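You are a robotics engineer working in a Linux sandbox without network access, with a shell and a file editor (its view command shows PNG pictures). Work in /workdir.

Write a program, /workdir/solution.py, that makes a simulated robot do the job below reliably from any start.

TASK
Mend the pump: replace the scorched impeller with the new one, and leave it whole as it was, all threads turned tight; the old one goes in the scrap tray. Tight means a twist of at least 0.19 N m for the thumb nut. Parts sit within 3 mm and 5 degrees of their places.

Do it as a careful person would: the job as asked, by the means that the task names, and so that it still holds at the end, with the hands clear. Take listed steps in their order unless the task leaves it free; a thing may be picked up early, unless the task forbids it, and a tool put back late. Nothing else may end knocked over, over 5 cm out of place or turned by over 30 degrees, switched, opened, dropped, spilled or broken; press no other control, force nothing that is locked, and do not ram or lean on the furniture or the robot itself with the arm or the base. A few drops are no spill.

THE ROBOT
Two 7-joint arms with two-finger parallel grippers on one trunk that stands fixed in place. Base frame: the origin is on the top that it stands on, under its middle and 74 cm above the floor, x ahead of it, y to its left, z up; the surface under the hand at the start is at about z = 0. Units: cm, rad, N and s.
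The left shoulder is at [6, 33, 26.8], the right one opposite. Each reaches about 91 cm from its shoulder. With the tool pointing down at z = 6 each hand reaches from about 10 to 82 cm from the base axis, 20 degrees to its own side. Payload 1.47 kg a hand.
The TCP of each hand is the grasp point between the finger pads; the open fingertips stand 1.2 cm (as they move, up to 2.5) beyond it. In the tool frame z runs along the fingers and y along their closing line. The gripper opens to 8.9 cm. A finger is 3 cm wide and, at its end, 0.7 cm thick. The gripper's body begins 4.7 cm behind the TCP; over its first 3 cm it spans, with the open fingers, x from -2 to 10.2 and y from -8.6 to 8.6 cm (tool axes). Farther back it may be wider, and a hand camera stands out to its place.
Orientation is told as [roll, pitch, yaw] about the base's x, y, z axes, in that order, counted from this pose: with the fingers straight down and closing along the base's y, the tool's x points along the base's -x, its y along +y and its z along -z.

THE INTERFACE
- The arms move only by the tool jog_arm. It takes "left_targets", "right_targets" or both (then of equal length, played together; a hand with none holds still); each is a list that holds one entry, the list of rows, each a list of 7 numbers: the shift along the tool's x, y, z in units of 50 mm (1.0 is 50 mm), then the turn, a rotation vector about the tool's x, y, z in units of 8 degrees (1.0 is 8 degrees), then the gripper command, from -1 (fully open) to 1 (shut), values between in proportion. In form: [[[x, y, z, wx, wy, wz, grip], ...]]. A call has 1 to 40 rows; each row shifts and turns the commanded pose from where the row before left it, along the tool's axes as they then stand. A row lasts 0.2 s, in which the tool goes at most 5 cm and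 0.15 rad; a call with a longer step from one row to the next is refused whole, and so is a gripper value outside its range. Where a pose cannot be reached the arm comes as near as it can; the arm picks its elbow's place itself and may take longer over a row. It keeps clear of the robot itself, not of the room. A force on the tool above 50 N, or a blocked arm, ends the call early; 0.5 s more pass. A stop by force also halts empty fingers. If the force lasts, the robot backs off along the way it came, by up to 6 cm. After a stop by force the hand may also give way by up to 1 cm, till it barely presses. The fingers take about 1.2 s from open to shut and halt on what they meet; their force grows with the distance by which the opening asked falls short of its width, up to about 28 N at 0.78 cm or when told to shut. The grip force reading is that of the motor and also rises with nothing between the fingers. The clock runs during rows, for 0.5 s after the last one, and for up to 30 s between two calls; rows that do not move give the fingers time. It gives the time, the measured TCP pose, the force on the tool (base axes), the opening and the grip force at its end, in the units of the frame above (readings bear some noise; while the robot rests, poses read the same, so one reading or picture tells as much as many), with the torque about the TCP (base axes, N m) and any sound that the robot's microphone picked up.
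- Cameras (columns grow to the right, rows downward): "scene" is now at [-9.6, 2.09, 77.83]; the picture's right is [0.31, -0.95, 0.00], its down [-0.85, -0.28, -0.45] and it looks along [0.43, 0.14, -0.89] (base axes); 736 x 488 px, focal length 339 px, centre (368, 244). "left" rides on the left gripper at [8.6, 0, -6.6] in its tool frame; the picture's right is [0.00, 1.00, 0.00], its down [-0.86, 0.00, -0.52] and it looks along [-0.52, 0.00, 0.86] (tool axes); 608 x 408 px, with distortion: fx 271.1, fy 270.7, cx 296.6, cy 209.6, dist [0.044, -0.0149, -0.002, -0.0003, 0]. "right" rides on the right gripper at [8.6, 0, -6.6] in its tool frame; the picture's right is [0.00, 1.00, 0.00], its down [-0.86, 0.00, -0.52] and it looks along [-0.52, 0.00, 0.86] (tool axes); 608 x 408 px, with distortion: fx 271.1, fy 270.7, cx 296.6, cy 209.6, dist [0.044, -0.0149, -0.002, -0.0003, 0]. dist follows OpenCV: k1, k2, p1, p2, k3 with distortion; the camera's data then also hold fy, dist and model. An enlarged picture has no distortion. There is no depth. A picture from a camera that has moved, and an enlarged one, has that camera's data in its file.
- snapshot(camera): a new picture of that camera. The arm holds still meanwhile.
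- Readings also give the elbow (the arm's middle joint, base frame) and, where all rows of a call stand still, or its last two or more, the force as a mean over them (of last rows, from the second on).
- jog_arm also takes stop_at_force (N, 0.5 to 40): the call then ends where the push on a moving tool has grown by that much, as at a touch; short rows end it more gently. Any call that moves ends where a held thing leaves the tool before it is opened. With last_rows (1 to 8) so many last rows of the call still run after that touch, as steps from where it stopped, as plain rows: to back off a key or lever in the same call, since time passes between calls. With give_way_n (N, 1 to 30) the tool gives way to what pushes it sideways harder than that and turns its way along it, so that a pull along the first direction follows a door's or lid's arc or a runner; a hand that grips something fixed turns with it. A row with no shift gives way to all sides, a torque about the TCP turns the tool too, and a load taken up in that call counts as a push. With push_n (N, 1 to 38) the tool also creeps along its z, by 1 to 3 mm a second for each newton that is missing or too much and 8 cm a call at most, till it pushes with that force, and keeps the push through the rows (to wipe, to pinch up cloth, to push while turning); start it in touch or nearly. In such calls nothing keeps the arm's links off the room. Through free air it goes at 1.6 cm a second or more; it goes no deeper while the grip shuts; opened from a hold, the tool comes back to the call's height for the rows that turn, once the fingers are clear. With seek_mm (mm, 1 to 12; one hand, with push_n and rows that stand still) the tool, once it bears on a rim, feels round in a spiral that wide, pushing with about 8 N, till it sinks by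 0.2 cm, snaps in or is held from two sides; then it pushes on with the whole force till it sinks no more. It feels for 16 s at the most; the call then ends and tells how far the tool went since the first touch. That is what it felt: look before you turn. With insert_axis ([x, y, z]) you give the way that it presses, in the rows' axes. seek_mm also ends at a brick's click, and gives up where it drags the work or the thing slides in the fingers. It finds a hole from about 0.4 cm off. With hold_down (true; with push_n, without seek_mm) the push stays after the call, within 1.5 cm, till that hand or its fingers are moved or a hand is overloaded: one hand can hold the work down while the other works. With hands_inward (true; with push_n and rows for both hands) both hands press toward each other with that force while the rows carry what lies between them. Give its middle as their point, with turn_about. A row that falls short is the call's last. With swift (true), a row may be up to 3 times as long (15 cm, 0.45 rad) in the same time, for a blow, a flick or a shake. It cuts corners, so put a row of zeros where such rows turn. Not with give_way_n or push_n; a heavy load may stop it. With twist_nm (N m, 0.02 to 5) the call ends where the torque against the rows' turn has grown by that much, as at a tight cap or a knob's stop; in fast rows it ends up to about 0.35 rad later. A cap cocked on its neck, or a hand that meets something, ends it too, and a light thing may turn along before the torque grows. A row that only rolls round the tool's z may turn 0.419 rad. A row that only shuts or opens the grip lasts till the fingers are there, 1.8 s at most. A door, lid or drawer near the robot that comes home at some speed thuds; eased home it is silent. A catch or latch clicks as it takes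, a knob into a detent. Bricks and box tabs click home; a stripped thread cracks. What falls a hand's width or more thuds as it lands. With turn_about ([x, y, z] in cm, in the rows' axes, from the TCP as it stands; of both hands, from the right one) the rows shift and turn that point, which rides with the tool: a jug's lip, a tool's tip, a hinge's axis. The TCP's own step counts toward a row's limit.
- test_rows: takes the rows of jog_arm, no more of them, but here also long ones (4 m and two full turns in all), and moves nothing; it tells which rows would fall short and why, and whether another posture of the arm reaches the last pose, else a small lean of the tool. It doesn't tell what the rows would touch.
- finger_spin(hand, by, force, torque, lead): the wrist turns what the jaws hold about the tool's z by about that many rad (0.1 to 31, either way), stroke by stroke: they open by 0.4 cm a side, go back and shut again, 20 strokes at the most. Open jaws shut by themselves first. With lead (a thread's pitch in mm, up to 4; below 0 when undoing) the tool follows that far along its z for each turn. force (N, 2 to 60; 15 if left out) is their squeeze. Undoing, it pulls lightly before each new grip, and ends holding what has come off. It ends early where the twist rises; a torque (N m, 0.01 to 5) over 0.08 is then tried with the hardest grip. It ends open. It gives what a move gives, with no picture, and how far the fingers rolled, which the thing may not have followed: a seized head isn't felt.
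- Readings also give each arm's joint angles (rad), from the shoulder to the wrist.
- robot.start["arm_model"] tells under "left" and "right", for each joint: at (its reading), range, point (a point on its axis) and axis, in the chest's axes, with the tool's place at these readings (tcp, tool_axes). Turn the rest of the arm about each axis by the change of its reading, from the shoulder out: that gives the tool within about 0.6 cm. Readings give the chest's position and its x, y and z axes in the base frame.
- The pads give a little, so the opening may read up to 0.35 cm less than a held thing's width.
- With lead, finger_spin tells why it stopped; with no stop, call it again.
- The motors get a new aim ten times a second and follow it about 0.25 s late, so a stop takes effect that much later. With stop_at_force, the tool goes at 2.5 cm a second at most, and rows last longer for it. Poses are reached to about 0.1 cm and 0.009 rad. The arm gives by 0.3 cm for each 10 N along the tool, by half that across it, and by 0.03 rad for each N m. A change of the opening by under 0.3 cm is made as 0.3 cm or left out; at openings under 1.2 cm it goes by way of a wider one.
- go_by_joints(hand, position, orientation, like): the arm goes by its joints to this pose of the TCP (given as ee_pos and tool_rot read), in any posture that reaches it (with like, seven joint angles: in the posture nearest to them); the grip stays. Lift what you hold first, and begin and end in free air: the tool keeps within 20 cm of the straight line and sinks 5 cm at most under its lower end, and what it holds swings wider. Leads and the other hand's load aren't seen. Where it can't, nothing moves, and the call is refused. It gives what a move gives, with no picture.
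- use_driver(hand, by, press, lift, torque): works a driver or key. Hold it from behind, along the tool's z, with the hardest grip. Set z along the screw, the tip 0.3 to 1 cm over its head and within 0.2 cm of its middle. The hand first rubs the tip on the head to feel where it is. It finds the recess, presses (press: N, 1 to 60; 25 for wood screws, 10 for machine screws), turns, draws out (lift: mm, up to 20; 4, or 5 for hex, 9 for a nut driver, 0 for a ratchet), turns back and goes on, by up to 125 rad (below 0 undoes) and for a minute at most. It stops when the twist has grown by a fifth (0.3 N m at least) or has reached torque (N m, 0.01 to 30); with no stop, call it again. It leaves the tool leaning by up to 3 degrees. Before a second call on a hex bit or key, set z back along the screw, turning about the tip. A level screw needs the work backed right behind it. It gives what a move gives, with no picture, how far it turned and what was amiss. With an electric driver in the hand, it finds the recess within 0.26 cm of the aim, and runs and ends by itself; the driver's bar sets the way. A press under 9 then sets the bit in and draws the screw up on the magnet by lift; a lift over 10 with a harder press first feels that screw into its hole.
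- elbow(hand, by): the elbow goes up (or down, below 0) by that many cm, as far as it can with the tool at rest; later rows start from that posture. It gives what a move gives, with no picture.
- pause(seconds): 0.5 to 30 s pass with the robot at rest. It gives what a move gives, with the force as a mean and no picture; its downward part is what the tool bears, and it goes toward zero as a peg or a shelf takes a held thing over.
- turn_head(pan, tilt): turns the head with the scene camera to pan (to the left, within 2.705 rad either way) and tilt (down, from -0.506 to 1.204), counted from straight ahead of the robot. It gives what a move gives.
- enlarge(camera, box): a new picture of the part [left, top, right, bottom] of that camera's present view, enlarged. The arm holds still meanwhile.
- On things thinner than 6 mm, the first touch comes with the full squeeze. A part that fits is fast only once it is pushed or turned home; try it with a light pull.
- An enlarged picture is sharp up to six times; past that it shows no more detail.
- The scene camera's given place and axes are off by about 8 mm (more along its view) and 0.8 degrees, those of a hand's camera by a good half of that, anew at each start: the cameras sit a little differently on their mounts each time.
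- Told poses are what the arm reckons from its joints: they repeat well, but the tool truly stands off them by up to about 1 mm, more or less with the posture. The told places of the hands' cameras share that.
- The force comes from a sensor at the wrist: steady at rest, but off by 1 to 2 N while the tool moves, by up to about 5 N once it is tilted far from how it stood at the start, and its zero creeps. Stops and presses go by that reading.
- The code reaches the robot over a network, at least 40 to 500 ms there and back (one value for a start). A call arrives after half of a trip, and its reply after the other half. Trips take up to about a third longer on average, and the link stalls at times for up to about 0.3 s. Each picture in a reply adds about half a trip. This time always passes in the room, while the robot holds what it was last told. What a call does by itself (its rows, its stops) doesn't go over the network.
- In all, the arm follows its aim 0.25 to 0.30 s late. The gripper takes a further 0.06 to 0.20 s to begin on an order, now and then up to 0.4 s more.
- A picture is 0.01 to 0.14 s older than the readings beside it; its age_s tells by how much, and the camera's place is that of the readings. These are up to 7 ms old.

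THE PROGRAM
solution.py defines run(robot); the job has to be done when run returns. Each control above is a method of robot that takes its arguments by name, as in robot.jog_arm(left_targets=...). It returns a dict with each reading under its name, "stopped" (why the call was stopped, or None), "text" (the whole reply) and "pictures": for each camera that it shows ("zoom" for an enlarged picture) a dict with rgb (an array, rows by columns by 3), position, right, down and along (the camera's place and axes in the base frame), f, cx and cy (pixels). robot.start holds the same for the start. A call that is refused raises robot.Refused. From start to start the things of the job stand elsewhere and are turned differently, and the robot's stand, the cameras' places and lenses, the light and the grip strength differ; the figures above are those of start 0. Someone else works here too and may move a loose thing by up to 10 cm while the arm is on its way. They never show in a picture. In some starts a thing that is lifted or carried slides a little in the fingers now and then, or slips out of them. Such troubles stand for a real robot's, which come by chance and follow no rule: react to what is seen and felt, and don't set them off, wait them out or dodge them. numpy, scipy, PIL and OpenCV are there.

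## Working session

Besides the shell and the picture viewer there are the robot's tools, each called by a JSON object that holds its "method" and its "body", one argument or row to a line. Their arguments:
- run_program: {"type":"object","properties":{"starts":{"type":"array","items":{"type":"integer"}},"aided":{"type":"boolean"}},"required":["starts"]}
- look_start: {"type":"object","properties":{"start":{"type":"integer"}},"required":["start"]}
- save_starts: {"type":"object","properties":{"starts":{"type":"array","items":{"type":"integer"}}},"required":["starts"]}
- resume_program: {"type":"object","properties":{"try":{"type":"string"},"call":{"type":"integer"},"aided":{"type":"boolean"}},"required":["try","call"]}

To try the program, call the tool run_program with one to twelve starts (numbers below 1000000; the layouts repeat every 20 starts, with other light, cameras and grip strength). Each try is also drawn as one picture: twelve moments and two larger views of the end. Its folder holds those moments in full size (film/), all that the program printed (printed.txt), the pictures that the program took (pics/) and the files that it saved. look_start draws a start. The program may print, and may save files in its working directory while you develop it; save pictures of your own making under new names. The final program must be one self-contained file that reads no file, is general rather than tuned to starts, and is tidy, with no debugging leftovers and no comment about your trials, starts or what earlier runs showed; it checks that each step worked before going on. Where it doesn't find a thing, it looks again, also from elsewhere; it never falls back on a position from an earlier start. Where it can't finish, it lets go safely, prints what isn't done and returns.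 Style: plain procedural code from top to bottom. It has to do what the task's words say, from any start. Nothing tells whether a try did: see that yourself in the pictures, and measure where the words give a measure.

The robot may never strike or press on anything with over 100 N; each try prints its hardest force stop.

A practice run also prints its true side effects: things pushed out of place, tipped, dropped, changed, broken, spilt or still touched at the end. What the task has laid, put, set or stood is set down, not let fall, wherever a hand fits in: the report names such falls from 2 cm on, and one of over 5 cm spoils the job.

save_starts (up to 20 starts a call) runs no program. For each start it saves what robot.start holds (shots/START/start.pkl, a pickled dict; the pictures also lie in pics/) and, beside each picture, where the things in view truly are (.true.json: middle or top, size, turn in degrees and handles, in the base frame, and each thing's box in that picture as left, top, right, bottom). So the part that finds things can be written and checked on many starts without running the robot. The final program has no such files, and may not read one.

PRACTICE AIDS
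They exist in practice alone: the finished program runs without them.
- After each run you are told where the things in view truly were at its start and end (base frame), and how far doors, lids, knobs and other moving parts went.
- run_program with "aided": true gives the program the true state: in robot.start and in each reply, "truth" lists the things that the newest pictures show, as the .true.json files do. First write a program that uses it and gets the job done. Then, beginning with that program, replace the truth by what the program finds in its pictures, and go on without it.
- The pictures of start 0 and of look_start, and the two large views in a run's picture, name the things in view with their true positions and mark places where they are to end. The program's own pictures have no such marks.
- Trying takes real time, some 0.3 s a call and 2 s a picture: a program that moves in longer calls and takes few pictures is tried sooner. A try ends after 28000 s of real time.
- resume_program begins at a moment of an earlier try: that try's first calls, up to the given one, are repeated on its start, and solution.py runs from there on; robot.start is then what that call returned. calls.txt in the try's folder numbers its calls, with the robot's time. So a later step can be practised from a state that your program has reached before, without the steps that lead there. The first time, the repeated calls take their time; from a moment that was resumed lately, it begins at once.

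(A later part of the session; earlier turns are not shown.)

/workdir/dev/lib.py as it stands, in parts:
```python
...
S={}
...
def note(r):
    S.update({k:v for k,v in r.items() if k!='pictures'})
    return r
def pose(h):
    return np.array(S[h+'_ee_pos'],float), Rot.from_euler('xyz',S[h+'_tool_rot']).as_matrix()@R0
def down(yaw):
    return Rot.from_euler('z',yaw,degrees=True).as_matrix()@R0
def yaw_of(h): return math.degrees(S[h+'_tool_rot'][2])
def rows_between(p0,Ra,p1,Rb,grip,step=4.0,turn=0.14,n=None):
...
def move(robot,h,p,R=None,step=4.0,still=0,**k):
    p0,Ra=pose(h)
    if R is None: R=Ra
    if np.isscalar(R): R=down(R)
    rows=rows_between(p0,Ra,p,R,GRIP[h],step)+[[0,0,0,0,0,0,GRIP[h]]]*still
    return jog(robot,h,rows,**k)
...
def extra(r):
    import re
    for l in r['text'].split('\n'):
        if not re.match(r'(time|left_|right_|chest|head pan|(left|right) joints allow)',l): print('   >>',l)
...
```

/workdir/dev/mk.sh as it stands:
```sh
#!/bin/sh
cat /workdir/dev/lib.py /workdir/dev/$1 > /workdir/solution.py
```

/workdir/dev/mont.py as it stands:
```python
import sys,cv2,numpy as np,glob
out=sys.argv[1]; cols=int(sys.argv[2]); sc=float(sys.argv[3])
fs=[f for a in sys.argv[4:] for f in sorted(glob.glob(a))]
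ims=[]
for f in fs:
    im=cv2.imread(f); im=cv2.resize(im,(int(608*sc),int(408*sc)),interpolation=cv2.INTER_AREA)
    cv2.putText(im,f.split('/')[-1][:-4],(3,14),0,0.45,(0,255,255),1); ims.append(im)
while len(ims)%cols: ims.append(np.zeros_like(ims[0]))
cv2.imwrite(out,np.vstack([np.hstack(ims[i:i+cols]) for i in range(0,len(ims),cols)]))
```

{"method": "resume_program", "body": {
  "try": "010_start2",
  "call": 258,
  "aided": true
}}

```text
start 2: the program ran to its end; ended at 788 s after 36 calls; force stops 0; side effects: wp nut1 is still touched; picture: runs/011_start2/film.png
truly, at the start (base frame, cm): new impeller middle [18.8, -7.3, 1.8], turned -146.0 degrees; thrust bush middle [28.5, 8.0, 10.8], turned -90.0 degrees; pump cover middle [29.6, 7.5, 11.4], turned -90.0 degrees; thumb nut middle [33.7, 8.0, 11.3], turned -90.0 degrees; thumb nut middle [26.3, 12.7, 11.3], turned -90.0 degrees; thumb nut middle [25.5, 3.7, 11.3], turned -90.0 degrees; scorched impeller middle [28.5, 8.0, 8.4], turned -90.0 degrees; scrap top [29.0, 26.5, 0.4], turned -86.0 degrees; pump leaflet middle [63.7, 11.9, 13.3], turned -94.0 degrees; copper elbow middle [46.5, 55.0, 1.4], turned 130.0 degrees; scrap tray middle [29.0, 26.5, 1.3], turned -86.0 degrees
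truly, at the end (base frame, cm): pump cover middle [29.6, 7.6, 11.4], turned -90.0 degrees; thumb nut middle [33.7, 8.0, 11.3], turned 80.0 degrees; thumb nut middle [38.0, -9.9, 1.7], turned 9.0 degrees; thumb nut middle [37.9, -17.0, 1.7], turned -18.0 degrees; scorched impeller middle [28.9, 26.6, 2.2], turned -90.0 degrees; scrap top [29.0, 26.5, 0.4], turned -86.0 degrees; scrap tray middle [29.0, 26.5, 1.3], turned -86.0 degrees; pump leaflet middle [63.7, 11.9, 13.3], turned -94.0 degrees; copper elbow middle [46.5, 55.0, 1.4], turned 130.0 degrees
pped in row 11 (right hand): the torque grew by the amount asked; the commanded pose is now the measured one
   truth thumb nut [33.7, 8.0, 11.3] 98.0 0
   truth thumb nut [38.0, -9.9, 1.7] 9.0 0
   truth thumb nut [37.9, -17.0, 1.7] -18.0 0
regrip t 771.5 p [33.67, 8.0, 14.33] r [0.005, -0.005, -1.002] F [-0.7, -0.6, 0.8] T [0.05, -0.03, 0.0] w 2.52 g 27.7 j7 -0.908
step t 772.5 p [33.68, 8.0, 14.33] r [0.005, -0.005, -1.061] F [-0.9, -2.2, 2.6] T [0.06, 0.18, 0.07] w 2.52 g 28.1 j7 -0.853
step t 773.5 p [33.68, 8.0, 14.33] r [0.003, -0.005, -1.117] F [-0.7, -0.4, 1.0] T [0.02, -0.09, 0.09] w 2.52 g 27.7 j7 -0.801
step t 774.6 p [33.68, 7.99, 14.33] r [0.005, 0.002, -1.173] F [-0.2, -0.9, 0.7] T [0.14, 0.02, 0.22] w 2.52 g 27.4 j7 -0.757
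step t 775.6 p [33.68, 7.99, 14.33] r [0.005, 0.0, -1.231] F [0.0, -0.7, 0.4] T [0.0, -0.07, 0.2] w 2.52 g 27.8 j7 -0.703
step t 776.6 p [33.69, 7.99, 14.33] r [0.005, 0.0, -1.288] F [-0.6, -0.7, 1.0] T [0.08, 0.01, 0.31] w 2.52 g 27.8 j7 -0.649
step t 777.6 p [33.69, 7.99, 14.32] r [0.005, 0.0, -1.351] F [-0.8, -0.9, 1.1] T [0.1, -0.15, 0.34] w 2.52 g 28.2 j7 -0.592
step t 778.6 p [33.69, 8.02, 14.32] r [0.005, 0.004, -1.416] F [0.5, 1.9, 0.6] T [0.13, -0.06, 0.31] w 2.56 g 27.9 j7 -0.532
step t 779.6 p [33.7, 7.96, 14.32] r [0.005, 0.004, -1.475] F [-0.6, 0.0, 0.6] T [0.06, -0.07, 0.2] w 2.56 g 28.5 j7 -0.48
step t 780.6 p [33.7, 7.95, 14.32] r [0.004, 0.002, -1.536] F [-0.5, -0.3, 0.7] T [0.11, -0.13, 0.2] w 2.56 g 27.8 j7 -0.424
step t 781.6 p [33.7, 7.97, 14.32] r [0.003, 0.002, -1.598] F [-0.2, -0.5, 0.6] T [0.1, 0.03, 0.12] w 2.52 g 27.6 j7 -0.365
step t 782.6 p [33.7, 7.97, 14.31] r [0.002, 0.002, -1.662] F [-0.2, -0.6, 0.9] T [0.06, 0.09, 0.05] w 2.52 g 27.9 j7 -0.305
step t 783.6 p [33.71, 7.98, 14.31] r [0.002, 0.002, -1.714] F [-0.2, 0.0, 0.6] T [0.03, -0.13, 0.2] w 2.48 g 28.1 j7 -0.255
step t 784.6 p [33.71, 8.0, 14.31] r [0.002, 0.002, -1.768] F [0.2, -0.3, 0.8] T [0.14, 0.07, 0.31] w 2.48 g 27.6 j7 -0.202
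step t 785.7 p [33.71, 8.01, 14.31] r [0.002, 0.004, -1.827] F [0.1, 2.0, 0.5] T [0.09, -0.08, 0.32] w 2.52 g 27.6 j7 -0.148
step t 786.7 p [33.7, 7.96, 14.31] r [0.002, 0.004, -1.894] F [-0.8, -0.2, 0.3] T [0.07, -0.12, 0.25] w 2.52 g 27.8 j7 -0.089
step t 787.7 p [33.7, 7.96, 14.31] r [0.002, 0.003, -1.951] F [-0.9, -0.5, 0.6] T [0.07, -0.13, 0.28] w 2.56 g 28.0 j7 -0.033
   truth thumb nut [33.7, 8.0, 11.3] 80.0 0
   truth thumb nut [38.0, -9.9, 1.7] 9.0 0
   truth thumb nut [37.9, -17.0, 1.7] -18.0 0
```

```bash
cd /workdir; cat runs/011_start2/printed.txt | cut -c1-170 | head -22
```

```text
press t 705.4 p [33.72, 7.98, 14.84] r [0.0, 0.0, -0.001] F [-0.8, -2.0, 3.0] T [0.12, -0.06, 0.0] w 2.48 g 28.0 j7 -1.677
back t 706.6 p [33.67, 7.95, 14.79] r [-0.002, 0.002, 1.091] F [-0.7, -1.0, 0.5] T [0.08, -0.11, -0.21] w 2.48 g 27.6 j7 -2.651
   full t 711.3 p [33.7, 7.95, 14.74] r [-0.002, 0.004, 1.676] F [0.8, -3.2, -0.7] T [0.15, -0.08, 0.02] w 2.48 g 27.4 j7 2.552
   pull t 712.5 p [33.7, 7.95, 14.74] r [-0.002, 0.004, 1.677] F [1.8, -2.0, -6.1] T [0.16, -0.12, -0.02] w 2.48 g 27.5 j7 2.552
   full t 723.3 p [33.71, 7.95, 14.59] r [-0.003, -0.005, 1.677] F [2.2, 1.7, 0.3] T [0.11, -0.14, -0.01] w 2.48 g 28.3 j7 2.546
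   full t 731.9 p [33.7, 7.91, 14.63] r [-0.004, -0.002, 1.672] F [2.2, -2.1, 0.5] T [0.25, -0.09, 0.02] w 2.52 g 27.4 j7 2.55
   full t 741.5 p [33.69, 7.96, 14.61] r [-0.004, 0.0, 1.676] F [2.8, 0.6, 0.4] T [0.09, -0.03, 0.01] w 2.52 g 28.0 j7 2.553
   full t 750.4 p [33.71, 7.93, 14.48] r [-0.002, 0.0, 1.672] F [3.2, -1.3, 0.7] T [0.1, -0.08, 0.03] w 2.56 g 28.0 j7 2.55
   full t 759.4 p [33.7, 7.97, 14.44] r [-0.003, -0.002, 1.672] F [3.7, 0.6, 0.6] T [0.07, -0.03, 0.03] w 2.56 g 27.9 j7 2.55
STOPPED stopped in row 11 (right hand): the torque grew by the amount asked; the commanded pose is now the measured one
   full t 768.6 p [33.59, 7.89, 14.34] r [0.005, 0.002, -2.469] F [-2.0, -2.5, 1.6] T [0.09, -0.11, -0.01] w 2.48 g 27.9 j7 0.466
   >> stopped in row 11 (right hand): the torque grew by the amount asked; the commanded pose is now the measured one
   truth thumb nut [33.7, 8.0, 11.3] 98.0 0
   truth thumb nut [38.0, -9.9, 1.7] 9.0 0
   truth thumb nut [37.9, -17.0, 1.7] -18.0 0
regrip t 771.5 p [33.67, 8.0, 14.33] r [0.005, -0.005, -1.002] F [-0.7, -0.6, 0.8] T [0.05, -0.03, 0.0] w 2.52 g 27.7 j7 -0.908
step t 772.5 p [33.68, 8.0, 14.33] r [0.005, -0.005, -1.061] F [-0.9, -2.2, 2.6] T [0.06, 0.18, 0.07] w 2.52 g 28.1 j7 -0.853
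step t 773.5 p [33.68, 8.0, 14.33] r [0.003, -0.005, -1.117] F [-0.7, -0.4, 1.0] T [0.02, -0.09, 0.09] w 2.52 g 27.7 j7 -0.801
step t 774.6 p [33.68, 7.99, 14.33] r [0.005, 0.002, -1.173] F [-0.2, -0.9, 0.7] T [0.14, 0.02, 0.22] w 2.52 g 27.4 j7 -0.757
step t 775.6 p [33.68, 7.99, 14.33] r [0.005, 0.0, -1.231] F [0.0, -0.7, 0.4] T [0.0, -0.07, 0.2] w 2.52 g 27.8 j7 -0.703
step t 776.6 p [33.69, 7.99, 14.33] r [0.005, 0.0, -1.288] F [-0.6, -0.7, 1.0] T [0.08, 0.01, 0.31] w 2.52 g 27.8 j7 -0.649
step t 777.6 p [33.69, 7.99, 14.32] r [0.005, 0.0, -1.351] F [-0.8, -0.9, 1.1] T [0.1, -0.15, 0.34] w 2.52 g 28.2 j7 -0.592
```

```bash
cd /workdir/dev; cat > off.py <<'E'
import json,glob,cv2,numpy as np
from scipy.spatial.transform import Rotation as Rot
from scipy.optimize import least_squares
from scipy.ndimage import map_coordinates as mc
def load(f):
    d=json.load(open(f[:-4]+'.json'))
    d={k:(np.array(v,float) if isinstance(v,list) else v) for k,v in d.items()}
    d['rgb']=cv2.imread(f)[:,:,::-1].copy(); d['file']=f
    return d
def cam(pic,fix):
    M=np.stack([pic['right'],pic['down'],pic['along']],1)
    return pic['position']+M@fix[:3], M@Rot.from_rotvec(fix[3:6]).as_matrix()
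def proj(pic,fix,P):
    c,M=cam(pic,fix); d=(np.atleast_2d(P)-c)@M
    return np.stack([pic['cx']-.5+pic['f']*d[:,0]/d[:,2],pic['cy']-.5+pic['f']*d[:,1]/d[:,2]],-1)
def back(pic,fix,uv,z):
    c,M=cam(pic,fix); uv=np.atleast_2d(uv)
    d=np.stack([(uv[:,0]+.5-pic['cx'])/pic['f'],(uv[:,1]+.5-pic['cy'])/pic['f'],np.ones(len(uv))],-1)@M.T
    return c+d*((z-c[2])/d[:,2])[:,None]
def circ(c,r,n=72):
    a=np.linspace(0,2*np.pi,n,endpoint=False)
    return np.stack([c[0]+r*np.cos(a),c[1]+r*np.sin(a),np.full(n,float(c[2]))],-1)
def dots(im,uv,col=(255,0,0),s=1):
    for u,v in uv:
        if abs(u)<5000 and abs(v)<5000: cv2.circle(im,(int(round((u+0.5)*s*16-8)),int(round((v+0.5)*s*16-8))),10,col,-1,cv2.LINE_AA,4)
def normals(uv):
    t=np.roll(uv,-1,0)-np.roll(uv,1,0); t/=np.linalg.norm(t,axis=1)[:,None]
    return np.stack([t[:,1],-t[:,0]],1)
def smooth(pic):
    if 'sm' not in pic: pic['sm']=cv2.GaussianBlur(np.sqrt(pic['rgb'].astype(np.float32)),(0,0),0.8)
    return pic['sm']
def search(pic,uv,n,w):
    s=np.arange(-w-.5,w+.51,.25); P=(uv[:,None]+n[:,None]*s[None,:,None]).astype(np.float32)
    pr=cv2.remap(smooth(pic),P[...,0],P[...,1],cv2.INTER_LINEAR,borderMode=cv2.BORDER_REPLICATE)
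    g=np.linalg.norm(pr[:,4:]-pr[:,:-4],axis=2); s=s[2:-2]
    i=g.argmax(1); m=g.max(1); wt=np.clip(g-0.7*m[:,None],0,None)*(abs(s[None]-s[i][:,None])<1.6)
    d=(wt*s).sum(1)/(wt.sum(1)+1e-9)
    return uv+n*d[:,None],m*(i>0)*(i<len(s)-1)
def pic(run,n): return load(glob.glob(f'/workdir/runs/{run:03d}_*/pics/{n:03d}_zoom.png')[0])
E
cat > /tmp/f2.py <<'E'
import sys; sys.path.insert(0,'/workdir/dev')
from off import *
A=[pic(3,n) for n in (5,8,10,12,15)]+[pic(8,n) for n in (127,129,131)]+[pic(10,272)]
B=[pic(8,n) for n in (146,148,150)]+[pic(9,n) for n in (168,191,193,196)]+[pic(10,225),pic(10,249)]
E_=[pic(9,n) for n in (191,193,196)]
x=np.r_[0.27,0.6,-.1,0.015,0,0,28.53,7.9,1.13,2.83,3.07,1.63,9.0]
x[:6]=np.load('/tmp/fix.npy')[:6]
def items(x):
    C=x[6:8]
    return [(p,circ([*C,13.7],x[8])) for p in A]+[(p,circ([*C,x[12]],x[9])) for p in B]+[(p,circ([*C,x[12]],x[10])) for p in B]+[(p,circ([*C,9.0],x[11])) for p in E_]
for w in (8,5,3,2,2):
    obs=[]
    for p,P in items(x):
        uv=proj(p,x,P); n=normals(uv); q,m=search(p,uv,n,w); obs.append((q,n,m>0.3))
    def res(x):
        return np.concatenate([(((proj(p,x,P)-q)*n).sum(1))[k] for (p,P),(q,n,k) in zip(items(x),obs)]+[x[:3]/0.3,x[3:6]/0.006])
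    r=least_squares(res,x,loss='cauchy',f_scale=0.5); x=r.x
    print(np.round(x,4),np.median(abs(r.fun)))
np.save('/tmp/fix2.npy',x)
for (p,P),(q,n,k) in list(zip(items(x),obs))[:18]:
    d=((proj(p,x,P)-q)*n).sum(1); k=k&(abs(d)<1.5); s=np.linalg.lstsq(n[k],d[k],rcond=None)[0]; print(p['file'][-12:-9],np.round(s,2),end='; ')
E
python3 /tmp/f2.py
```

```text
[ 2.59200e-01  4.77300e-01  6.88100e-01  8.50000e-03 -7.00000e-04
  2.00000e-03  2.85358e+01  7.90270e+00  1.08070e+00  2.63860e+00
  2.87310e+00  1.77620e+00  9.02380e+00] 0.5542368226082098
[ 4.59400e-01  4.68600e-01  8.11600e-01  6.80000e-03 -1.40000e-02
  2.28000e-02  2.85339e+01  7.90120e+00  1.07390e+00  2.61140e+00
  2.84860e+00  1.78510e+00  9.05400e+00] 0.37933781542047373
[ 4.43400e-01  4.58200e-01  8.07300e-01  6.20000e-03 -1.28000e-02
  2.07000e-02  2.85343e+01  7.90080e+00  1.07400e+00  2.62330e+00
  2.84870e+00  1.78530e+00  9.05310e+00] 0.3516631953046786
[ 4.62700e-01  4.50100e-01  7.99000e-01  5.70000e-03 -1.41000e-02
  2.24000e-02  2.85346e+01  7.90060e+00  1.07510e+00  2.63320e+00
  2.85050e+00  1.78630e+00  9.05350e+00] 0.33013628064700196
[ 4.46200e-01  4.43300e-01  7.92200e-01  5.30000e-03 -1.30000e-02
  2.08000e-02  2.85346e+01  7.90050e+00  1.07580e+00  2.64120e+00
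  2.85180e+00  1.78730e+00  9.05320e+00] 0.33171015525470376
005 [ 0.63 -0.07]; 008 [-0.31 -0.39]; 010 [-0.26  0.21]; 012 [0.28 0.03]; 015 [-1.38  0.42]; 127 [ 0.58 -0.01]; 129 [-0.14 -0.69]; 131 [-0.69  0.29]; 272 [-1.94  0.34]; 146 [0.66 0.  ]; 148 [-0.06 -0.31]; 150 [-0.71  0.02]; 168 [-1.03  0.52]; 191 [0. 0.]; 193 [0. 0.]; 196 [0. 0.]; 225 [-0.1  -0.57]; 249 [0.03 0.07]; 
```

```bash
cd /workdir/dev; cat >> off.py <<'E'
def grads(pic):
    if 'gx' not in pic:
        s=smooth(pic); pic['gx']=cv2.Sobel(s,cv2.CV_32F,1,0)/8; pic['gy']=cv2.Sobel(s,cv2.CV_32F,0,1)/8
    return pic['gx'],pic['gy']
def score(pic,uv,n):
    gx,gy=grads(pic); P=uv.astype(np.float32)[None]
    a=cv2.remap(gx,P[...,0],P[...,1],cv2.INTER_LINEAR)[0]; b=cv2.remap(gy,P[...,0],P[...,1],cv2.INTER_LINEAR)[0]
    gn=np.linalg.norm(a*n[:,:1]+b*n[:,1:],axis=1); gt=np.linalg.norm(-a*n[:,1:]+b*n[:,:1],axis=1)
    return np.clip(gn-gt,0,None)/(gn+gt+0.15)
def hough(views,fix,rs,zs):
    H=np.zeros((len(zs),len(rs)))
    for p,C in views:
        for i,z in enumerate(zs):
            uv=[proj(p,fix,circ([C[0],C[1],z+(C[2] if len(C)>2 else 0)],r,90)) for r in rs]
            s=score(p,np.concatenate(uv),np.concatenate([normals(u) for u in uv])).reshape(len(rs),-1)
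            H[i]+=s.mean(1)/len(views)
    from scipy.ndimage import maximum_filter as mf
    pk=np.argwhere(H==mf(H,5)); pk=sorted(pk,key=lambda k:-H[tuple(k)])[:14]
    print('; '.join(f'r{rs[j]:.2f} z{zs[i]:.2f} {H[i,j]:.2f}' for i,j in pk))
    return H
E
cat > /tmp/f3.py <<'E'
import sys; sys.path.insert(0,'/workdir/dev')
from off import *
A=[pic(3,n) for n in (5,8,10,12,15)]+[pic(8,n) for n in (127,129,131)]+[pic(10,272)]
B=[pic(8,n) for n in (146,148,150)]+[pic(9,n) for n in (168,191,193,196)]+[pic(10,225),pic(10,249)]
x=np.load('/tmp/fix2.npy'); x[:6]=np.load('/tmp/fix.npy')[:6]; C=[28.535,7.9]
hough([(p,C) for p in A],x,np.arange(0.8,3.8,.02),np.arange(8.8,14,.04))
hough([(p,C) for p in B[4:7]],x,np.arange(0.1,3.8,.02),np.arange(8.4,12.4,.04))
for a in (0,115,235):
    c=np.array(C)+5.2*np.array([np.cos(np.radians(a)),np.sin(np.radians(a))])
    hough([(p,c) for p in B],x,np.arange(0.1,1.3,.02),np.arange(8.4,11.4,.04))
E
python3 /tmp/f3.py
```

```text
r1.14 z13.80 0.78; r3.56 z10.56 0.58; r1.40 z13.80 0.57; r3.24 z10.96 0.57; r1.50 z13.64 0.53; r1.28 z13.56 0.49; r1.40 z13.40 0.44; r1.74 z11.00 0.35; r1.28 z10.60 0.33; r1.46 z10.28 0.32; r1.50 z11.16 0.31; r3.78 z9.96 0.31; r1.54 z13.20 0.31; r1.26 z9.76 0.27
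r3.04 z8.92 0.83; r3.30 z8.92 0.82; r1.90 z8.84 0.80; r3.08 z9.20 0.67; r3.22 z8.60 0.65; r3.50 z8.56 0.63; r0.20 z11.96 0.60; r3.56 z8.84 0.58; r3.40 z8.40 0.57; r0.32 z11.80 0.39; r2.40 z10.16 0.39; r2.30 z9.96 0.36; r0.32 z8.44 0.33; r0.32 z8.68 0.33
r0.12 z10.36 0.17; r0.36 z9.24 0.17; r0.10 z10.76 0.16; r0.58 z9.52 0.15; r0.16 z11.00 0.14; r1.00 z9.08 0.14; r0.26 z10.08 0.14; r0.32 z10.92 0.14; r0.10 z9.16 0.13; r0.30 z9.88 0.13; r0.22 z10.20 0.13; r0.12 z9.96 0.13; r0.22 z9.84 0.13; r1.24 z8.84 0.13
r1.22 z8.84 0.15; r0.10 z8.68 0.14; r1.10 z8.56 0.14; r1.08 z9.08 0.14; r0.10 z9.88 0.14; r0.10 z10.68 0.13; r1.20 z9.36 0.13; r0.40 z10.52 0.13; r0.14 z10.12 0.13; r0.38 z10.00 0.12; r0.14 z11.36 0.12; r0.10 z9.44 0.12; r0.98 z8.88 0.12; r0.14 z9.56 0.12
r0.24 z9.08 0.20; r1.16 z8.80 0.20; r1.04 z9.00 0.19; r0.10 z10.60 0.19; r0.14 z11.04 0.18; r0.84 z9.20 0.18; r0.10 z10.48 0.18; r0.60 z9.48 0.18; r0.10 z9.08 0.17; r0.10 z8.88 0.17; r0.10 z9.68 0.16; r0.12 z9.48 0.15; r0.10 z10.16 0.15; r0.20 z9.60 0.14
```

```bash
cd /workdir/dev; cat > /tmp/f4.py <<'E'
import sys; sys.path.insert(0,'/workdir/dev')
from off import *
A=[pic(3,n) for n in (5,8,10,12,15)]+[pic(8,n) for n in (127,129,131,135)]+[pic(10,272)]
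B=[pic(8,n) for n in (146,148,150)]+[pic(9,n) for n in (168,191,193,196,173,158,181)]+[pic(10,225),pic(10,249)]
P0=dict(tx=.27,ty=.7,tz=-.1,ax=.022,ay=0,az=0,cx=28.535,cy=7.9,yaw=0,bore=1.14,lip=1.4,sh_r=3.24,sh_z=10.96,ed_r=3.56,ed_z=10.56,o1=3.04,o2=3.3,oz=8.95,well=1.9,shaft_z=12.0,shaft_r=.2,stud_z=10.9,stud_r=.17,ear_r=.9,a2=115,a3=235,ear_z=9.0,knob_r=1.2)
P0['tx'],P0['ty'],P0['tz'],P0['ax'],P0['ay'],P0['az']=np.load('/tmp/fix.npy')[:6]
K=list(P0); x=np.array([P0[k] for k in K],float)
def items(x):
    d=dict(zip(K,x)); C=x[6:8]; o=[]
    st=[C+5.2*np.array([np.cos(np.radians(a+d['yaw'])),np.sin(np.radians(a+d['yaw']))]) for a in (0,d['a2'],d['a3'])]
    for p in A:
        o+=[(p,circ([*C,13.7],d['bore'])),(p,circ([*C,13.7],d['lip'])),(p,circ([*C,d['sh_z']],d['sh_r'])),(p,circ([*C,d['ed_z']],d['ed_r']))]
    for p in A[:5]: o+=[(p,circ([*c,12.9],d['knob_r'],60)) for c in st]
    for p in B: o+=[(p,circ([*C,d['oz']],d['o1'])),(p,circ([*C,d['oz']],d['o2'])),(p,circ([*C,d['shaft_z']],d['shaft_r'],16))]
    for p in B[4:7]: o+=[(p,circ([*C,9.0],d['well']))]
    for p in B+A[5:]: o+=[(p,circ([*c,d['stud_z']],d['stud_r'],16)) for c in st]
    for p in B: o+=[(p,circ([*c,d['ear_z']],d['ear_r'],30)) for c in st]
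    return o
for w in (6,6,5,4,3,3,2,2):
    obs=[]
    for p,P in items(x):
        uv=proj(p,x,P); n=normals(uv); q,m=search(p,uv,n,w); obs.append((q,n,(m>0.3)&(uv[:,0]>2)&(uv[:,0]<605)&(uv[:,1]>2)&(uv[:,1]<405)))
    def res(x):
        return np.concatenate([(((proj(p,x,P)-q)*n).sum(1))[k] for (p,P),(q,n,k) in zip(items(x),obs)]+[x[:3]/0.3,x[3:6]/0.006])
    r=least_squares(res,x,loss='cauchy',f_scale=0.25*w,max_nfev=12,x_scale='jac'); x=r.x
print({k:round(float(v),4) for k,v in zip(K,x)},np.median(abs(r.fun)))
np.save('/tmp/fix2.npy',x)
ims=[]
for p in (A[0],A[7],B[4],B[7]):
    im=cv2.resize(p['rgb'],None,fx=1.25,fy=1.25,interpolation=cv2.INTER_CUBIC)
    for q,P in items(x):
        if q is p: dots(im,proj(p,x,P),(0,255,0),1.25)
    ims.append(im)
cv2.imwrite('/tmp/a.png',np.vstack([np.hstack(ims[:2]),np.hstack(ims[2:])])[:,:,::-1])
E
time python3 /tmp/f4.py
```

```text
{'tx': 0.699, 'ty': 0.4836, 'tz': 0.5846, 'ax': 0.0073, 'ay': -0.0289, 'az': 0.0433, 'cx': 28.5309, 'cy': 7.8987, 'yaw': -3.0224, 'bore': 1.0913, 'lip': 1.3488, 'sh_r': 3.0977, 'sh_z': 11.0162, 'ed_r': 3.3962, 'ed_z': 10.6856, 'o1': 2.8942, 'o2': 3.1407, 'oz': 9.0175, 'well': 1.814, 'shaft_z': 11.8165, 'shaft_r': 0.2012, 'stud_z': 10.8071, 'stud_r': 0.2016, 'ear_r': 0.9447, 'a2': 115.1308, 'a3': 235.0562, 'ear_z': 8.9527, 'knob_r': 1.1745} 0.41348420968102373
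real	0m13.904s
user	0m20.582s
sys	0m0.100s
```

View /tmp/a.png

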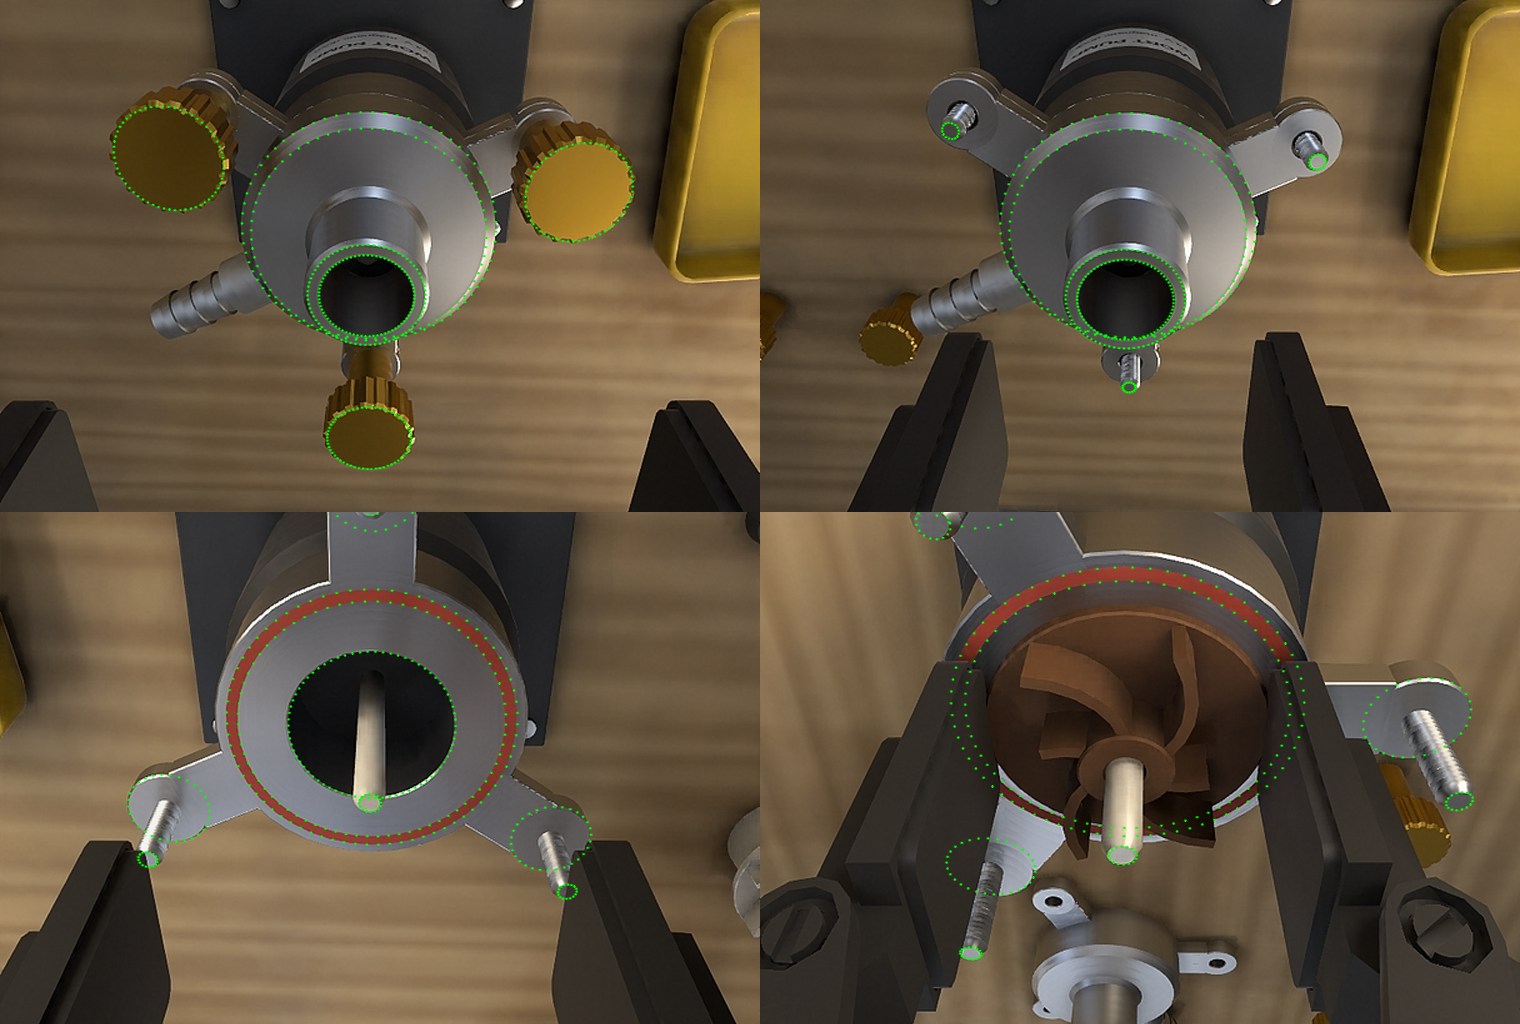

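```bash
cd /workdir/dev; sed -i 's|+\[x\[:3\]/0.3,x\[3:6\]/0.006\])|+[x[:3]/0.3,x[3:6]/0.006]+[x[8:9]*0.5]*400)|' /tmp/f4.py; python3 /tmp/f4.py; cat > /tmp/f5.py <<'E'
import sys; sys.path.insert(0,'/workdir/dev')
from off import *
x=np.load('/tmp/fix2.npy')
def centre(p,c,circles):
    best=(-1,)
    for step,n in ((.04,8),(.01,5)):
        g=np.arange(-n,n+1)*step; c0=np.array(c[:2],float)
        for dx in g:
            for dy in g:
                uv=[proj(p,x,circ([c0[0]+dx,c0[1]+dy,z],r,60)) for r,z in circles]
                s=score(p,np.concatenate(uv),np.concatenate([normals(u) for u in uv])).mean()
                if s>best[0]: best=(s,c0+[dx,dy])
        c=best[1]
    print(p['file'][-12:-9],np.round(c,3),round(best[0],2)); return c
print('imp'); V=[(p,centre(p,c,[(.7,3.7),(.33,3.7)])) for p,c in ((pic(9,199),[18.8,-7.4]),(pic(10,204),[17.6,-14.7]))]
hough(V,x,np.arange(0.2,2.8,.02),np.arange(-.2,4,.04))
print('imp in pump'); hough([(pic(9,168),x[6:8]),(pic(9,173),x[6:8])],x,np.arange(0.2,2.7,.02),np.arange(8.8,10.6,.04))
hough([(pic(10,225),x[6:8]),(pic(10,234),x[6:8])],x,np.arange(0.2,2.7,.02),np.arange(8.8,10.6,.04))
print('bush'); V=[(p,centre(p,c,[(.8,1.0),(.33,1.0)])) for p,c in ((pic(9,165),[31,-4.2]),(pic(10,228),[31,-4.2]))]
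hough(V,x,np.arange(0.2,1.2,.02),np.arange(-.3,1.4,.04))
print('nut'); V=[(p,centre(p,c,[(1.17,3.3)])) for p,c in ((pic(10,275),[38,-3.1]),)]
hough(V,x,np.arange(0.4,1.5,.02),np.arange(-.3,3.6,.04))
print('cover'); V=[(p,centre(p,c,[(1.1,4.7),(1.35,4.7),(3.1,2.0)])) for p,c in ((pic(10,252),[27,-15.1]),(pic(8,144),[27,-15.1]))]
hough(V,x,np.arange(1,3.8,.02),np.arange(-.3,5,.04))
hough([(p,c+5.2*np.array([np.cos(np.radians(a)),np.sin(np.radians(a))])) for p,c in V for a in (0,115,235)],x,np.arange(.2,1.2,.02),np.arange(-.3,1,.04))
# vanes and spout on rectified pictures
def rect(p,c,z,h,s):
    g=np.arange(-h,h,1/s); X,Y=np.meshgrid(g,-g); uv=proj(p,x,np.stack([X.ravel()+c[0],Y.ravel()+c[1],np.full(X.size,z)],1)).reshape(*X.shape,2).astype(np.float32)
    im=cv2.remap(p['rgb'],uv[...,0],uv[...,1],cv2.INTER_CUBIC)
    for k in np.arange(-int(h),int(h)+1):
        for m in np.arange(-int(h),int(h)+1): cv2.circle(im,(int((k+h)*s),int((m+h)*s)),1,(255,0,0),-1)
    return im
p=pic(10,204); a=rect(p,centre(p,[17.6,-14.7],[(.7,3.7),(.33,3.7)]),3.6,3,80)
b=rect(V[1][0],V[1][1],1.1,8,30)
p=pic(9,188); c=rect(p,[29,26.4],2.5,8,30)
cv2.imwrite('/tmp/a.png',np.hstack([a,b,c])[:,:,::-1])
E
python3 /tmp/f5.py
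cat > e10.py <<'E'
def tr(robot,h,way):
    p,R=pose(h); rows=[]; y0=yaw_of(h)
    for q,yaw in way:
        n=max(1,int(abs(yaw-y0)/80)+1)
        p0=p.copy()
        for i in range(1,n+1):
            q1=p0+(np.array(q)-p0)*i/n; R1=down(y0+(yaw-y0)*i/n); rows+=rows_between(p,R,q1,R1,-1,n=1); p,R=q1,R1
        y0=yaw
    r=robot.test_rows(**{h+'_targets':[rows]})
    print(h,way,len(rows),{k:v for k,v in r.items() if k not in robot.start and k!='truth'}); extra(r)
def run(robot):
    note(robot.start)
    for y in (0,-60,-90,-120,-180,-240):
        tr(robot,'left',[([20.8,33.6,34],y),([20.8,33.6,5],y)])
    move(robot,'left',[10,75,40],0); st('left'); print(S['left_joint angles'])
    note(robot.snapshot(camera='scene'))
    for y in (0,-90,-180):
        tr(robot,'right',[([30,20,25],y),([20.8,33.6,20],y),([20.8,33.6,5],y)])
    for y in (0,-90,-180,-270):
        tr(robot,'right',[([25,5,25],y),([12.8,-3.8,20],y),([12.8,-3.8,4.7],y)])
        tr(robot,'right',[([25,15,25],y),([3.3,10.2,20],y),([3.3,10.2,4.7],y)])
    tr(robot,'right',[([21.3,27.7,14.3],30),([21.3,27.7,14.3],-280)])
    tr(robot,'right',[([15.5,-1.3,14.3],30),([15.5,-1.3,14.3],-280)])
    tr(robot,'right',[([30,20,25],0),([25,48,20],0)])
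    r=note(robot.enlarge(camera='scene',box=[330,280,480,440]))
E
./mk.sh e10.py
```

```text
{'tx': 0.2904, 'ty': 0.4587, 'tz': 0.572, 'ax': 0.0071, 'ay': -0.0025, 'az': -0.0009, 'cx': 28.5332, 'cy': 7.8985, 'yaw': -0.0442, 'bore': 1.0912, 'lip': 1.3491, 'sh_r': 3.0963, 'sh_z': 11.017, 'ed_r': 3.3964, 'ed_z': 10.6873, 'o1': 2.8946, 'o2': 3.141, 'oz': 9.0152, 'well': 1.8149, 'shaft_z': 11.8141, 'shaft_r': 0.2013, 'stud_z': 10.8064, 'stud_r': 0.2017, 'ear_r': 0.9459, 'a2': 115.0868, 'a3': 235.0363, 'ear_z': 8.9541, 'knob_r': 1.1735} 0.3801675614510002
imp
199 [18.76 -7.76] 0.47
204 [ 17.66 -14.67] 0.51
r0.34 z3.72 0.82; r2.48 z2.80 0.63; r0.78 z3.72 0.61; r0.58 z3.32 0.32; r1.84 z0.52 0.31; r1.80 z0.40 0.31; r1.60 z-0.16 0.28; r1.96 z0.84 0.27; r2.16 z1.72 0.26; r2.24 z1.60 0.25; r2.22 z1.88 0.25; r2.08 z1.16 0.24; r2.10 z1.84 0.24; r1.74 z0.84 0.23
imp in pump
r2.50 z9.28 0.57; r0.80 z10.20 0.50; r0.28 z10.20 0.44; r2.68 z9.68 0.39; r0.38 z10.28 0.36; r2.28 z9.84 0.25; r2.42 z10.20 0.23; r2.32 z10.20 0.22; r1.00 z10.56 0.21; r2.18 z10.36 0.21; r0.56 z10.56 0.19; r2.10 z10.16 0.19; r2.12 z9.84 0.19; r2.22 z10.52 0.19
r0.38 z10.36 0.41; r0.30 z10.32 0.37; r0.80 z10.28 0.36; r2.54 z9.56 0.33; r2.50 z9.40 0.33; r0.22 z10.20 0.33; r2.64 z10.00 0.32; r2.62 z9.76 0.31; r2.68 z9.68 0.30; r2.44 z8.96 0.28; r2.48 z9.08 0.28; r2.68 z9.32 0.26; r2.36 z9.04 0.24; r0.66 z10.08 0.23
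bush
165 [31.   -4.19] 0.44
228 [31.   -4.19] 0.44
r0.34 z1.02 0.78; r0.90 z1.02 0.74; r0.90 z0.10 0.44; r1.16 z0.62 0.32; r0.64 z0.54 0.28; r1.08 z0.74 0.26; r0.74 z-0.22 0.24; r0.32 z0.02 0.22; r0.66 z1.38 0.22; r0.44 z0.22 0.19; r0.90 z0.50 0.14; r0.20 z0.30 0.11; r0.42 z-0.14 0.10; r1.16 z1.06 0.09
nut
275 [38.05 -3.18] 0.34
r0.64 z-0.10 0.35; r1.24 z3.14 0.33; r0.78 z0.14 0.31; r1.16 z3.34 0.31; r0.56 z-0.30 0.31; r0.86 z0.38 0.26; r0.92 z0.42 0.26; r0.92 z0.54 0.25; r1.06 z0.82 0.23; r1.22 z1.06 0.21; r1.22 z1.98 0.20; r1.18 z1.86 0.20; r1.08 z1.62 0.19; r1.08 z1.50 0.18
cover
252 [ 27.05 -14.99] 0.69
144 [ 27.08 -15.03] 0.75
r1.10 z4.70 0.87; r3.40 z1.66 0.71; r3.10 z2.02 0.67; r1.34 z4.70 0.66; r1.46 z4.58 0.61; r1.22 z4.98 0.50; r1.66 z2.10 0.42; r1.14 z1.58 0.41; r1.46 z2.38 0.40; r1.22 z1.38 0.39; r1.32 z4.06 0.37; r1.30 z1.14 0.36; r1.50 z4.14 0.35; r1.58 z4.02 0.34
r0.38 z0.50 0.77; r0.32 z0.26 0.63; r0.94 z0.54 0.57; r1.10 z0.10 0.32; r0.68 z-0.30 0.24; r0.54 z-0.30 0.23; r1.18 z0.58 0.19
204 [ 17.66 -14.67] 0.51
```

View /tmp/a.png

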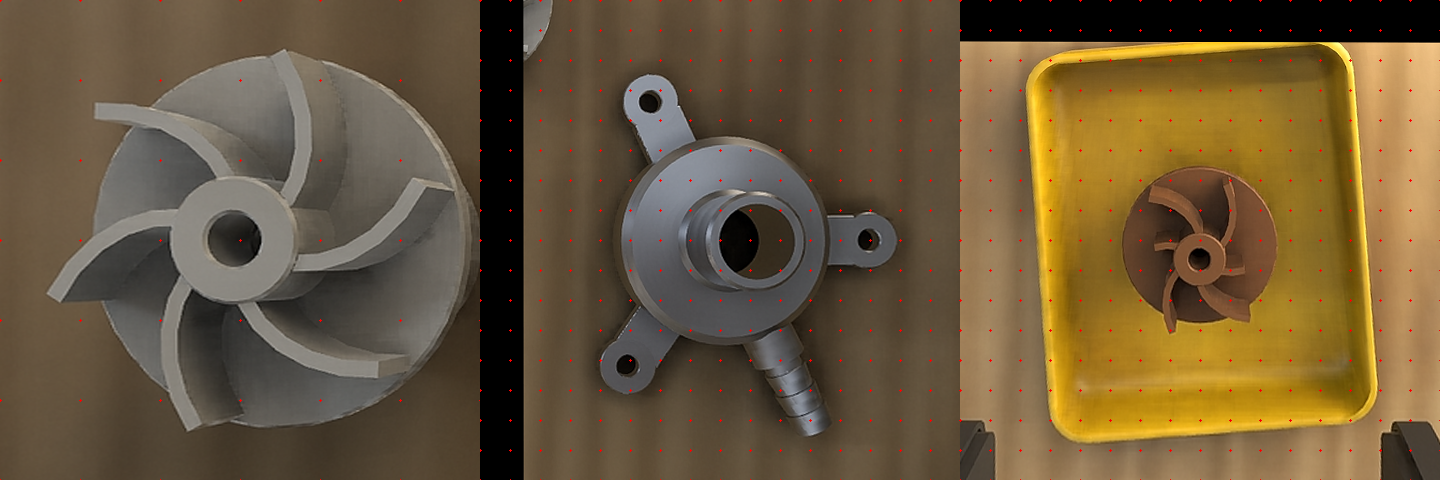

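{"method": "run_program", "body": {
  "starts": [3],
  "aided": true
}}

```text
start 3: the program ran to its end; ended at 5 s after 23 calls; force stops 0; side effects: none; picture: runs/012_start3/film.png
truly, at the start (base frame, cm): new impeller middle [12.8, -3.8, 1.8], turned -109.0 degrees; thrust bush middle [28.5, 8.0, 10.8], turned -90.0 degrees; pump cover middle [29.6, 7.5, 11.4], turned -90.0 degrees; thumb nut middle [33.7, 8.0, 11.3], turned -90.0 degrees; thumb nut middle [26.3, 12.7, 11.3], turned -90.0 degrees; thumb nut middle [25.5, 3.7, 11.3], turned -90.0 degrees; scorched impeller middle [28.5, 8.0, 8.4], turned -90.0 degrees; pump leaflet middle [54.4, 4.0, 13.3], turned -95.0 degrees; copper elbow middle [46.5, 55.0, 1.4], turned 130.0 degrees; scrap tray middle [20.8, 33.6, 1.3], turned -105.0 degrees; masking tape middle [66.0, 47.0, 1.3], turned -65.0 degrees
truly, at the end (base frame, cm): new impeller middle [12.8, -3.8, 1.8], turned -109.0 degrees; thrust bush middle [28.5, 8.0, 10.8], turned -90.0 degrees; pump cover middle [29.6, 7.5, 11.4], turned -90.0 degrees; thumb nut middle [33.7, 8.0, 11.3], turned -90.0 degrees; thumb nut middle [26.3, 12.7, 11.3], turned -90.0 degrees; thumb nut middle [25.5, 3.7, 11.3], turned -90.0 degrees; scorched impeller middle [28.5, 8.0, 8.4], turned -90.0 degrees; scrap top [20.8, 33.6, 0.4], turned -105.0 degrees; pump leaflet middle [54.4, 4.0, 13.3], turned -95.0 degrees; outlet fitting middle [10.5, 59.0, 1.4], turned -3.0 degrees
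ht hand would fall short': 'row 3, 4 (row 3: the arm would meet the other arm; short by 16.2 cm and 0.0 rad; another posture of the arm reaches the last pose)'}
   >> right hand would fall short: row 3, 4 (row 3: the arm would meet the other arm; short by 16.2 cm and 0.0 rad; another posture of the arm reaches the last pose)
right [([25, 5, 25], -180), ([12.8, -3.8, 20], -180), ([12.8, -3.8, 4.7], -180)] 5 {'every row is in reach': ''}
   >> every row is in reach
right [([25, 15, 25], -180), ([3.3, 10.2, 20], -180), ([3.3, 10.2, 4.7], -180)] 5 {'right hand would fall short': "row 5 (row 5: the arm would meet the robot's body; short by 1.3 cm and 0.0 rad; no clear posture reaches the last pose from here; it does with the tool turned by [-0.367, -0.367, 0.0] rad about the base axes)"}
   >> right hand would fall short: row 5 (row 5: the arm would meet the robot's body; short by 1.3 cm and 0.0 rad; no clear posture reaches the last pose from here; it does with the tool turned by [-0.367, -0.367, 0.0] rad about the base axes)
right [([25, 5, 25], -270), ([12.8, -3.8, 20], -270), ([12.8, -3.8, 4.7], -270)] 6 {'every row is in reach': ''}
   >> every row is in reach
right [([25, 15, 25], -270), ([3.3, 10.2, 20], -270), ([3.3, 10.2, 4.7], -270)] 6 {'right hand would fall short': "row 6 (row 6: the arm would meet the robot's body; short by 1.9 cm and 0.0 rad; another posture of the arm reaches the last pose)"}
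   >> right hand would fall short: row 6 (row 6: the arm would meet the robot's body; short by 1.9 cm and 0.0 rad; another posture of the arm reaches the last pose)
right [([21.3, 27.7, 14.3], 30), ([21.3, 27.7, 14.3], -280)] 5 {'right hand would fall short': 'row 1, 2, 3, 4, 5 (row 1: the arm would meet the other arm; short by 3.0 cm and 0.035 rad; no clear posture reaches the last pose from here)'}
   >> right hand would fall short: row 1, 2, 3, 4, 5 (row 1: the arm would meet the other arm; short by 3.0 cm and 0.035 rad; no clear posture reaches the last pose from here)
right [([15.5, -1.3, 14.3], 30), ([15.5, -1.3, 14.3], -280)] 5 {'every row is in reach': ''}
   >> every row is in reach
right [([30, 20, 25], 0), ([25, 48, 20], 0)] 2 {'right hand would fall short': 'row 2 (row 2: the arm would meet the other arm; short by 23.6 cm and 0.0 rad; no clear posture reaches the last pose from here)'}
   >> right hand would fall short: row 2 (row 2: the arm would meet the other arm; short by 23.6 cm and 0.0 rad; no clear posture reaches the last pose from here)
```

```bash
cd /workdir; grep -v '>>' runs/012_start3/printed.txt | cut -c1-260 | head -16; python3 dev/mont.py /tmp/a.png 2 1.2 'runs/012_start3/pics/0[0-9][1-9]_*.png' 'runs/012_start3/pics/0[1-9]0_*.png'
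```

```text
left [([20.8, 33.6, 34], 0), ([20.8, 33.6, 5], 0)] 2 {'left hand would fall short': "row 2 (row 2: the arm would meet the robot's body; short by 19.5 cm and 0.0 rad; no clear posture reaches the last pose from here; it does with the tool turned by [-0.367, 0.3
left [([20.8, 33.6, 34], -60), ([20.8, 33.6, 5], -60)] 2 {'left hand would fall short': 'row 2 (row 2: joint 2, 4 at its end (1 is at the shoulder); short by 3.7 cm and 0.0 rad; another posture of the arm reaches the last pose)'}
left [([20.8, 33.6, 34], -90), ([20.8, 33.6, 5], -90)] 3 {'left hand would fall short': "row 3 (row 3: the arm would meet the robot's body; short by 18.0 cm and 0.0 rad; no clear posture reaches the last pose from here; it does with the tool turned by [0.0, 0.
left [([20.8, 33.6, 34], -120), ([20.8, 33.6, 5], -120)] 3 {'left hand would fall short': 'row 3 (row 3: joint 2, 4 at its end (1 is at the shoulder); short by 3.7 cm and 0.0 rad; another posture of the arm reaches the last pose)'}
left [([20.8, 33.6, 34], -180), ([20.8, 33.6, 5], -180)] 4 {'left hand would fall short': 'row 4 (row 4: joint 2, 4 at its end (1 is at the shoulder); short by 3.7 cm and 0.0 rad; another posture of the arm reaches the last pose)'}
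left [([20.8, 33.6, 34], -240), ([20.8, 33.6, 5], -240)] 5 {'left hand would fall short': 'row 5 (row 5: joint 2, 4 at its end (1 is at the shoulder); short by 3.7 cm and 0.0 rad; another posture of the arm reaches the last pose)'}
 t 3.4 p [9.9, 75.0, 40.03] r [-0.001, -0.002, 0.0] F [-0.1, 0.0, 0.0] T [-0.01, -0.03, 0.0] w 8.89 g 0.0 j7 1.73
[-0.984, -0.18, -0.433, 1.719, -0.073, 1.588, 1.73]
right [([30, 20, 25], 0), ([20.8, 33.6, 20], 0), ([20.8, 33.6, 5], 0)] 3 {'right hand would fall short': 'row 2, 3 (row 2: the arm would meet the other arm; short by 13.5 cm and 0.0 rad; no clear posture reaches the last pose from here; it does with the tool t
right [([30, 20, 25], -90), ([20.8, 33.6, 20], -90), ([20.8, 33.6, 5], -90)] 4 {'right hand would fall short': 'row 3, 4 (row 3: the arm would meet the other arm; short by 11.0 cm and 0.0 rad; no clear posture reaches the last pose from here; it does with the 
right [([30, 20, 25], -180), ([20.8, 33.6, 20], -180), ([20.8, 33.6, 5], -180)] 5 {'right hand would fall short': 'row 4, 5 (row 4: the arm would meet the other arm; short by 5.9 cm and 0.0 rad; no clear posture reaches the last pose from here; it does with th
right [([25, 5, 25], 0), ([12.8, -3.8, 20], 0), ([12.8, -3.8, 4.7], 0)] 3 {'every row is in reach': ''}
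right [([25, 15, 25], 0), ([3.3, 10.2, 20], 0), ([3.3, 10.2, 4.7], 0)] 3 {'right hand would fall short': "row 3 (row 3: the arm would meet the robot's body; short by 1.3 cm and 0.0 rad; no clear posture reaches the last pose from here; it does with the tool tu
right [([25, 5, 25], -90), ([12.8, -3.8, 20], -90), ([12.8, -3.8, 4.7], -90)] 4 {'every row is in reach': ''}
right [([25, 15, 25], -90), ([3.3, 10.2, 20], -90), ([3.3, 10.2, 4.7], -90)] 4 {'right hand would fall short': 'row 3, 4 (row 3: the arm would meet the other arm; short by 16.2 cm and 0.0 rad; another posture of the arm reaches the last pose)'}
right [([25, 5, 25], -180), ([12.8, -3.8, 20], -180), ([12.8, -3.8, 4.7], -180)] 5 {'every row is in reach': ''}
```

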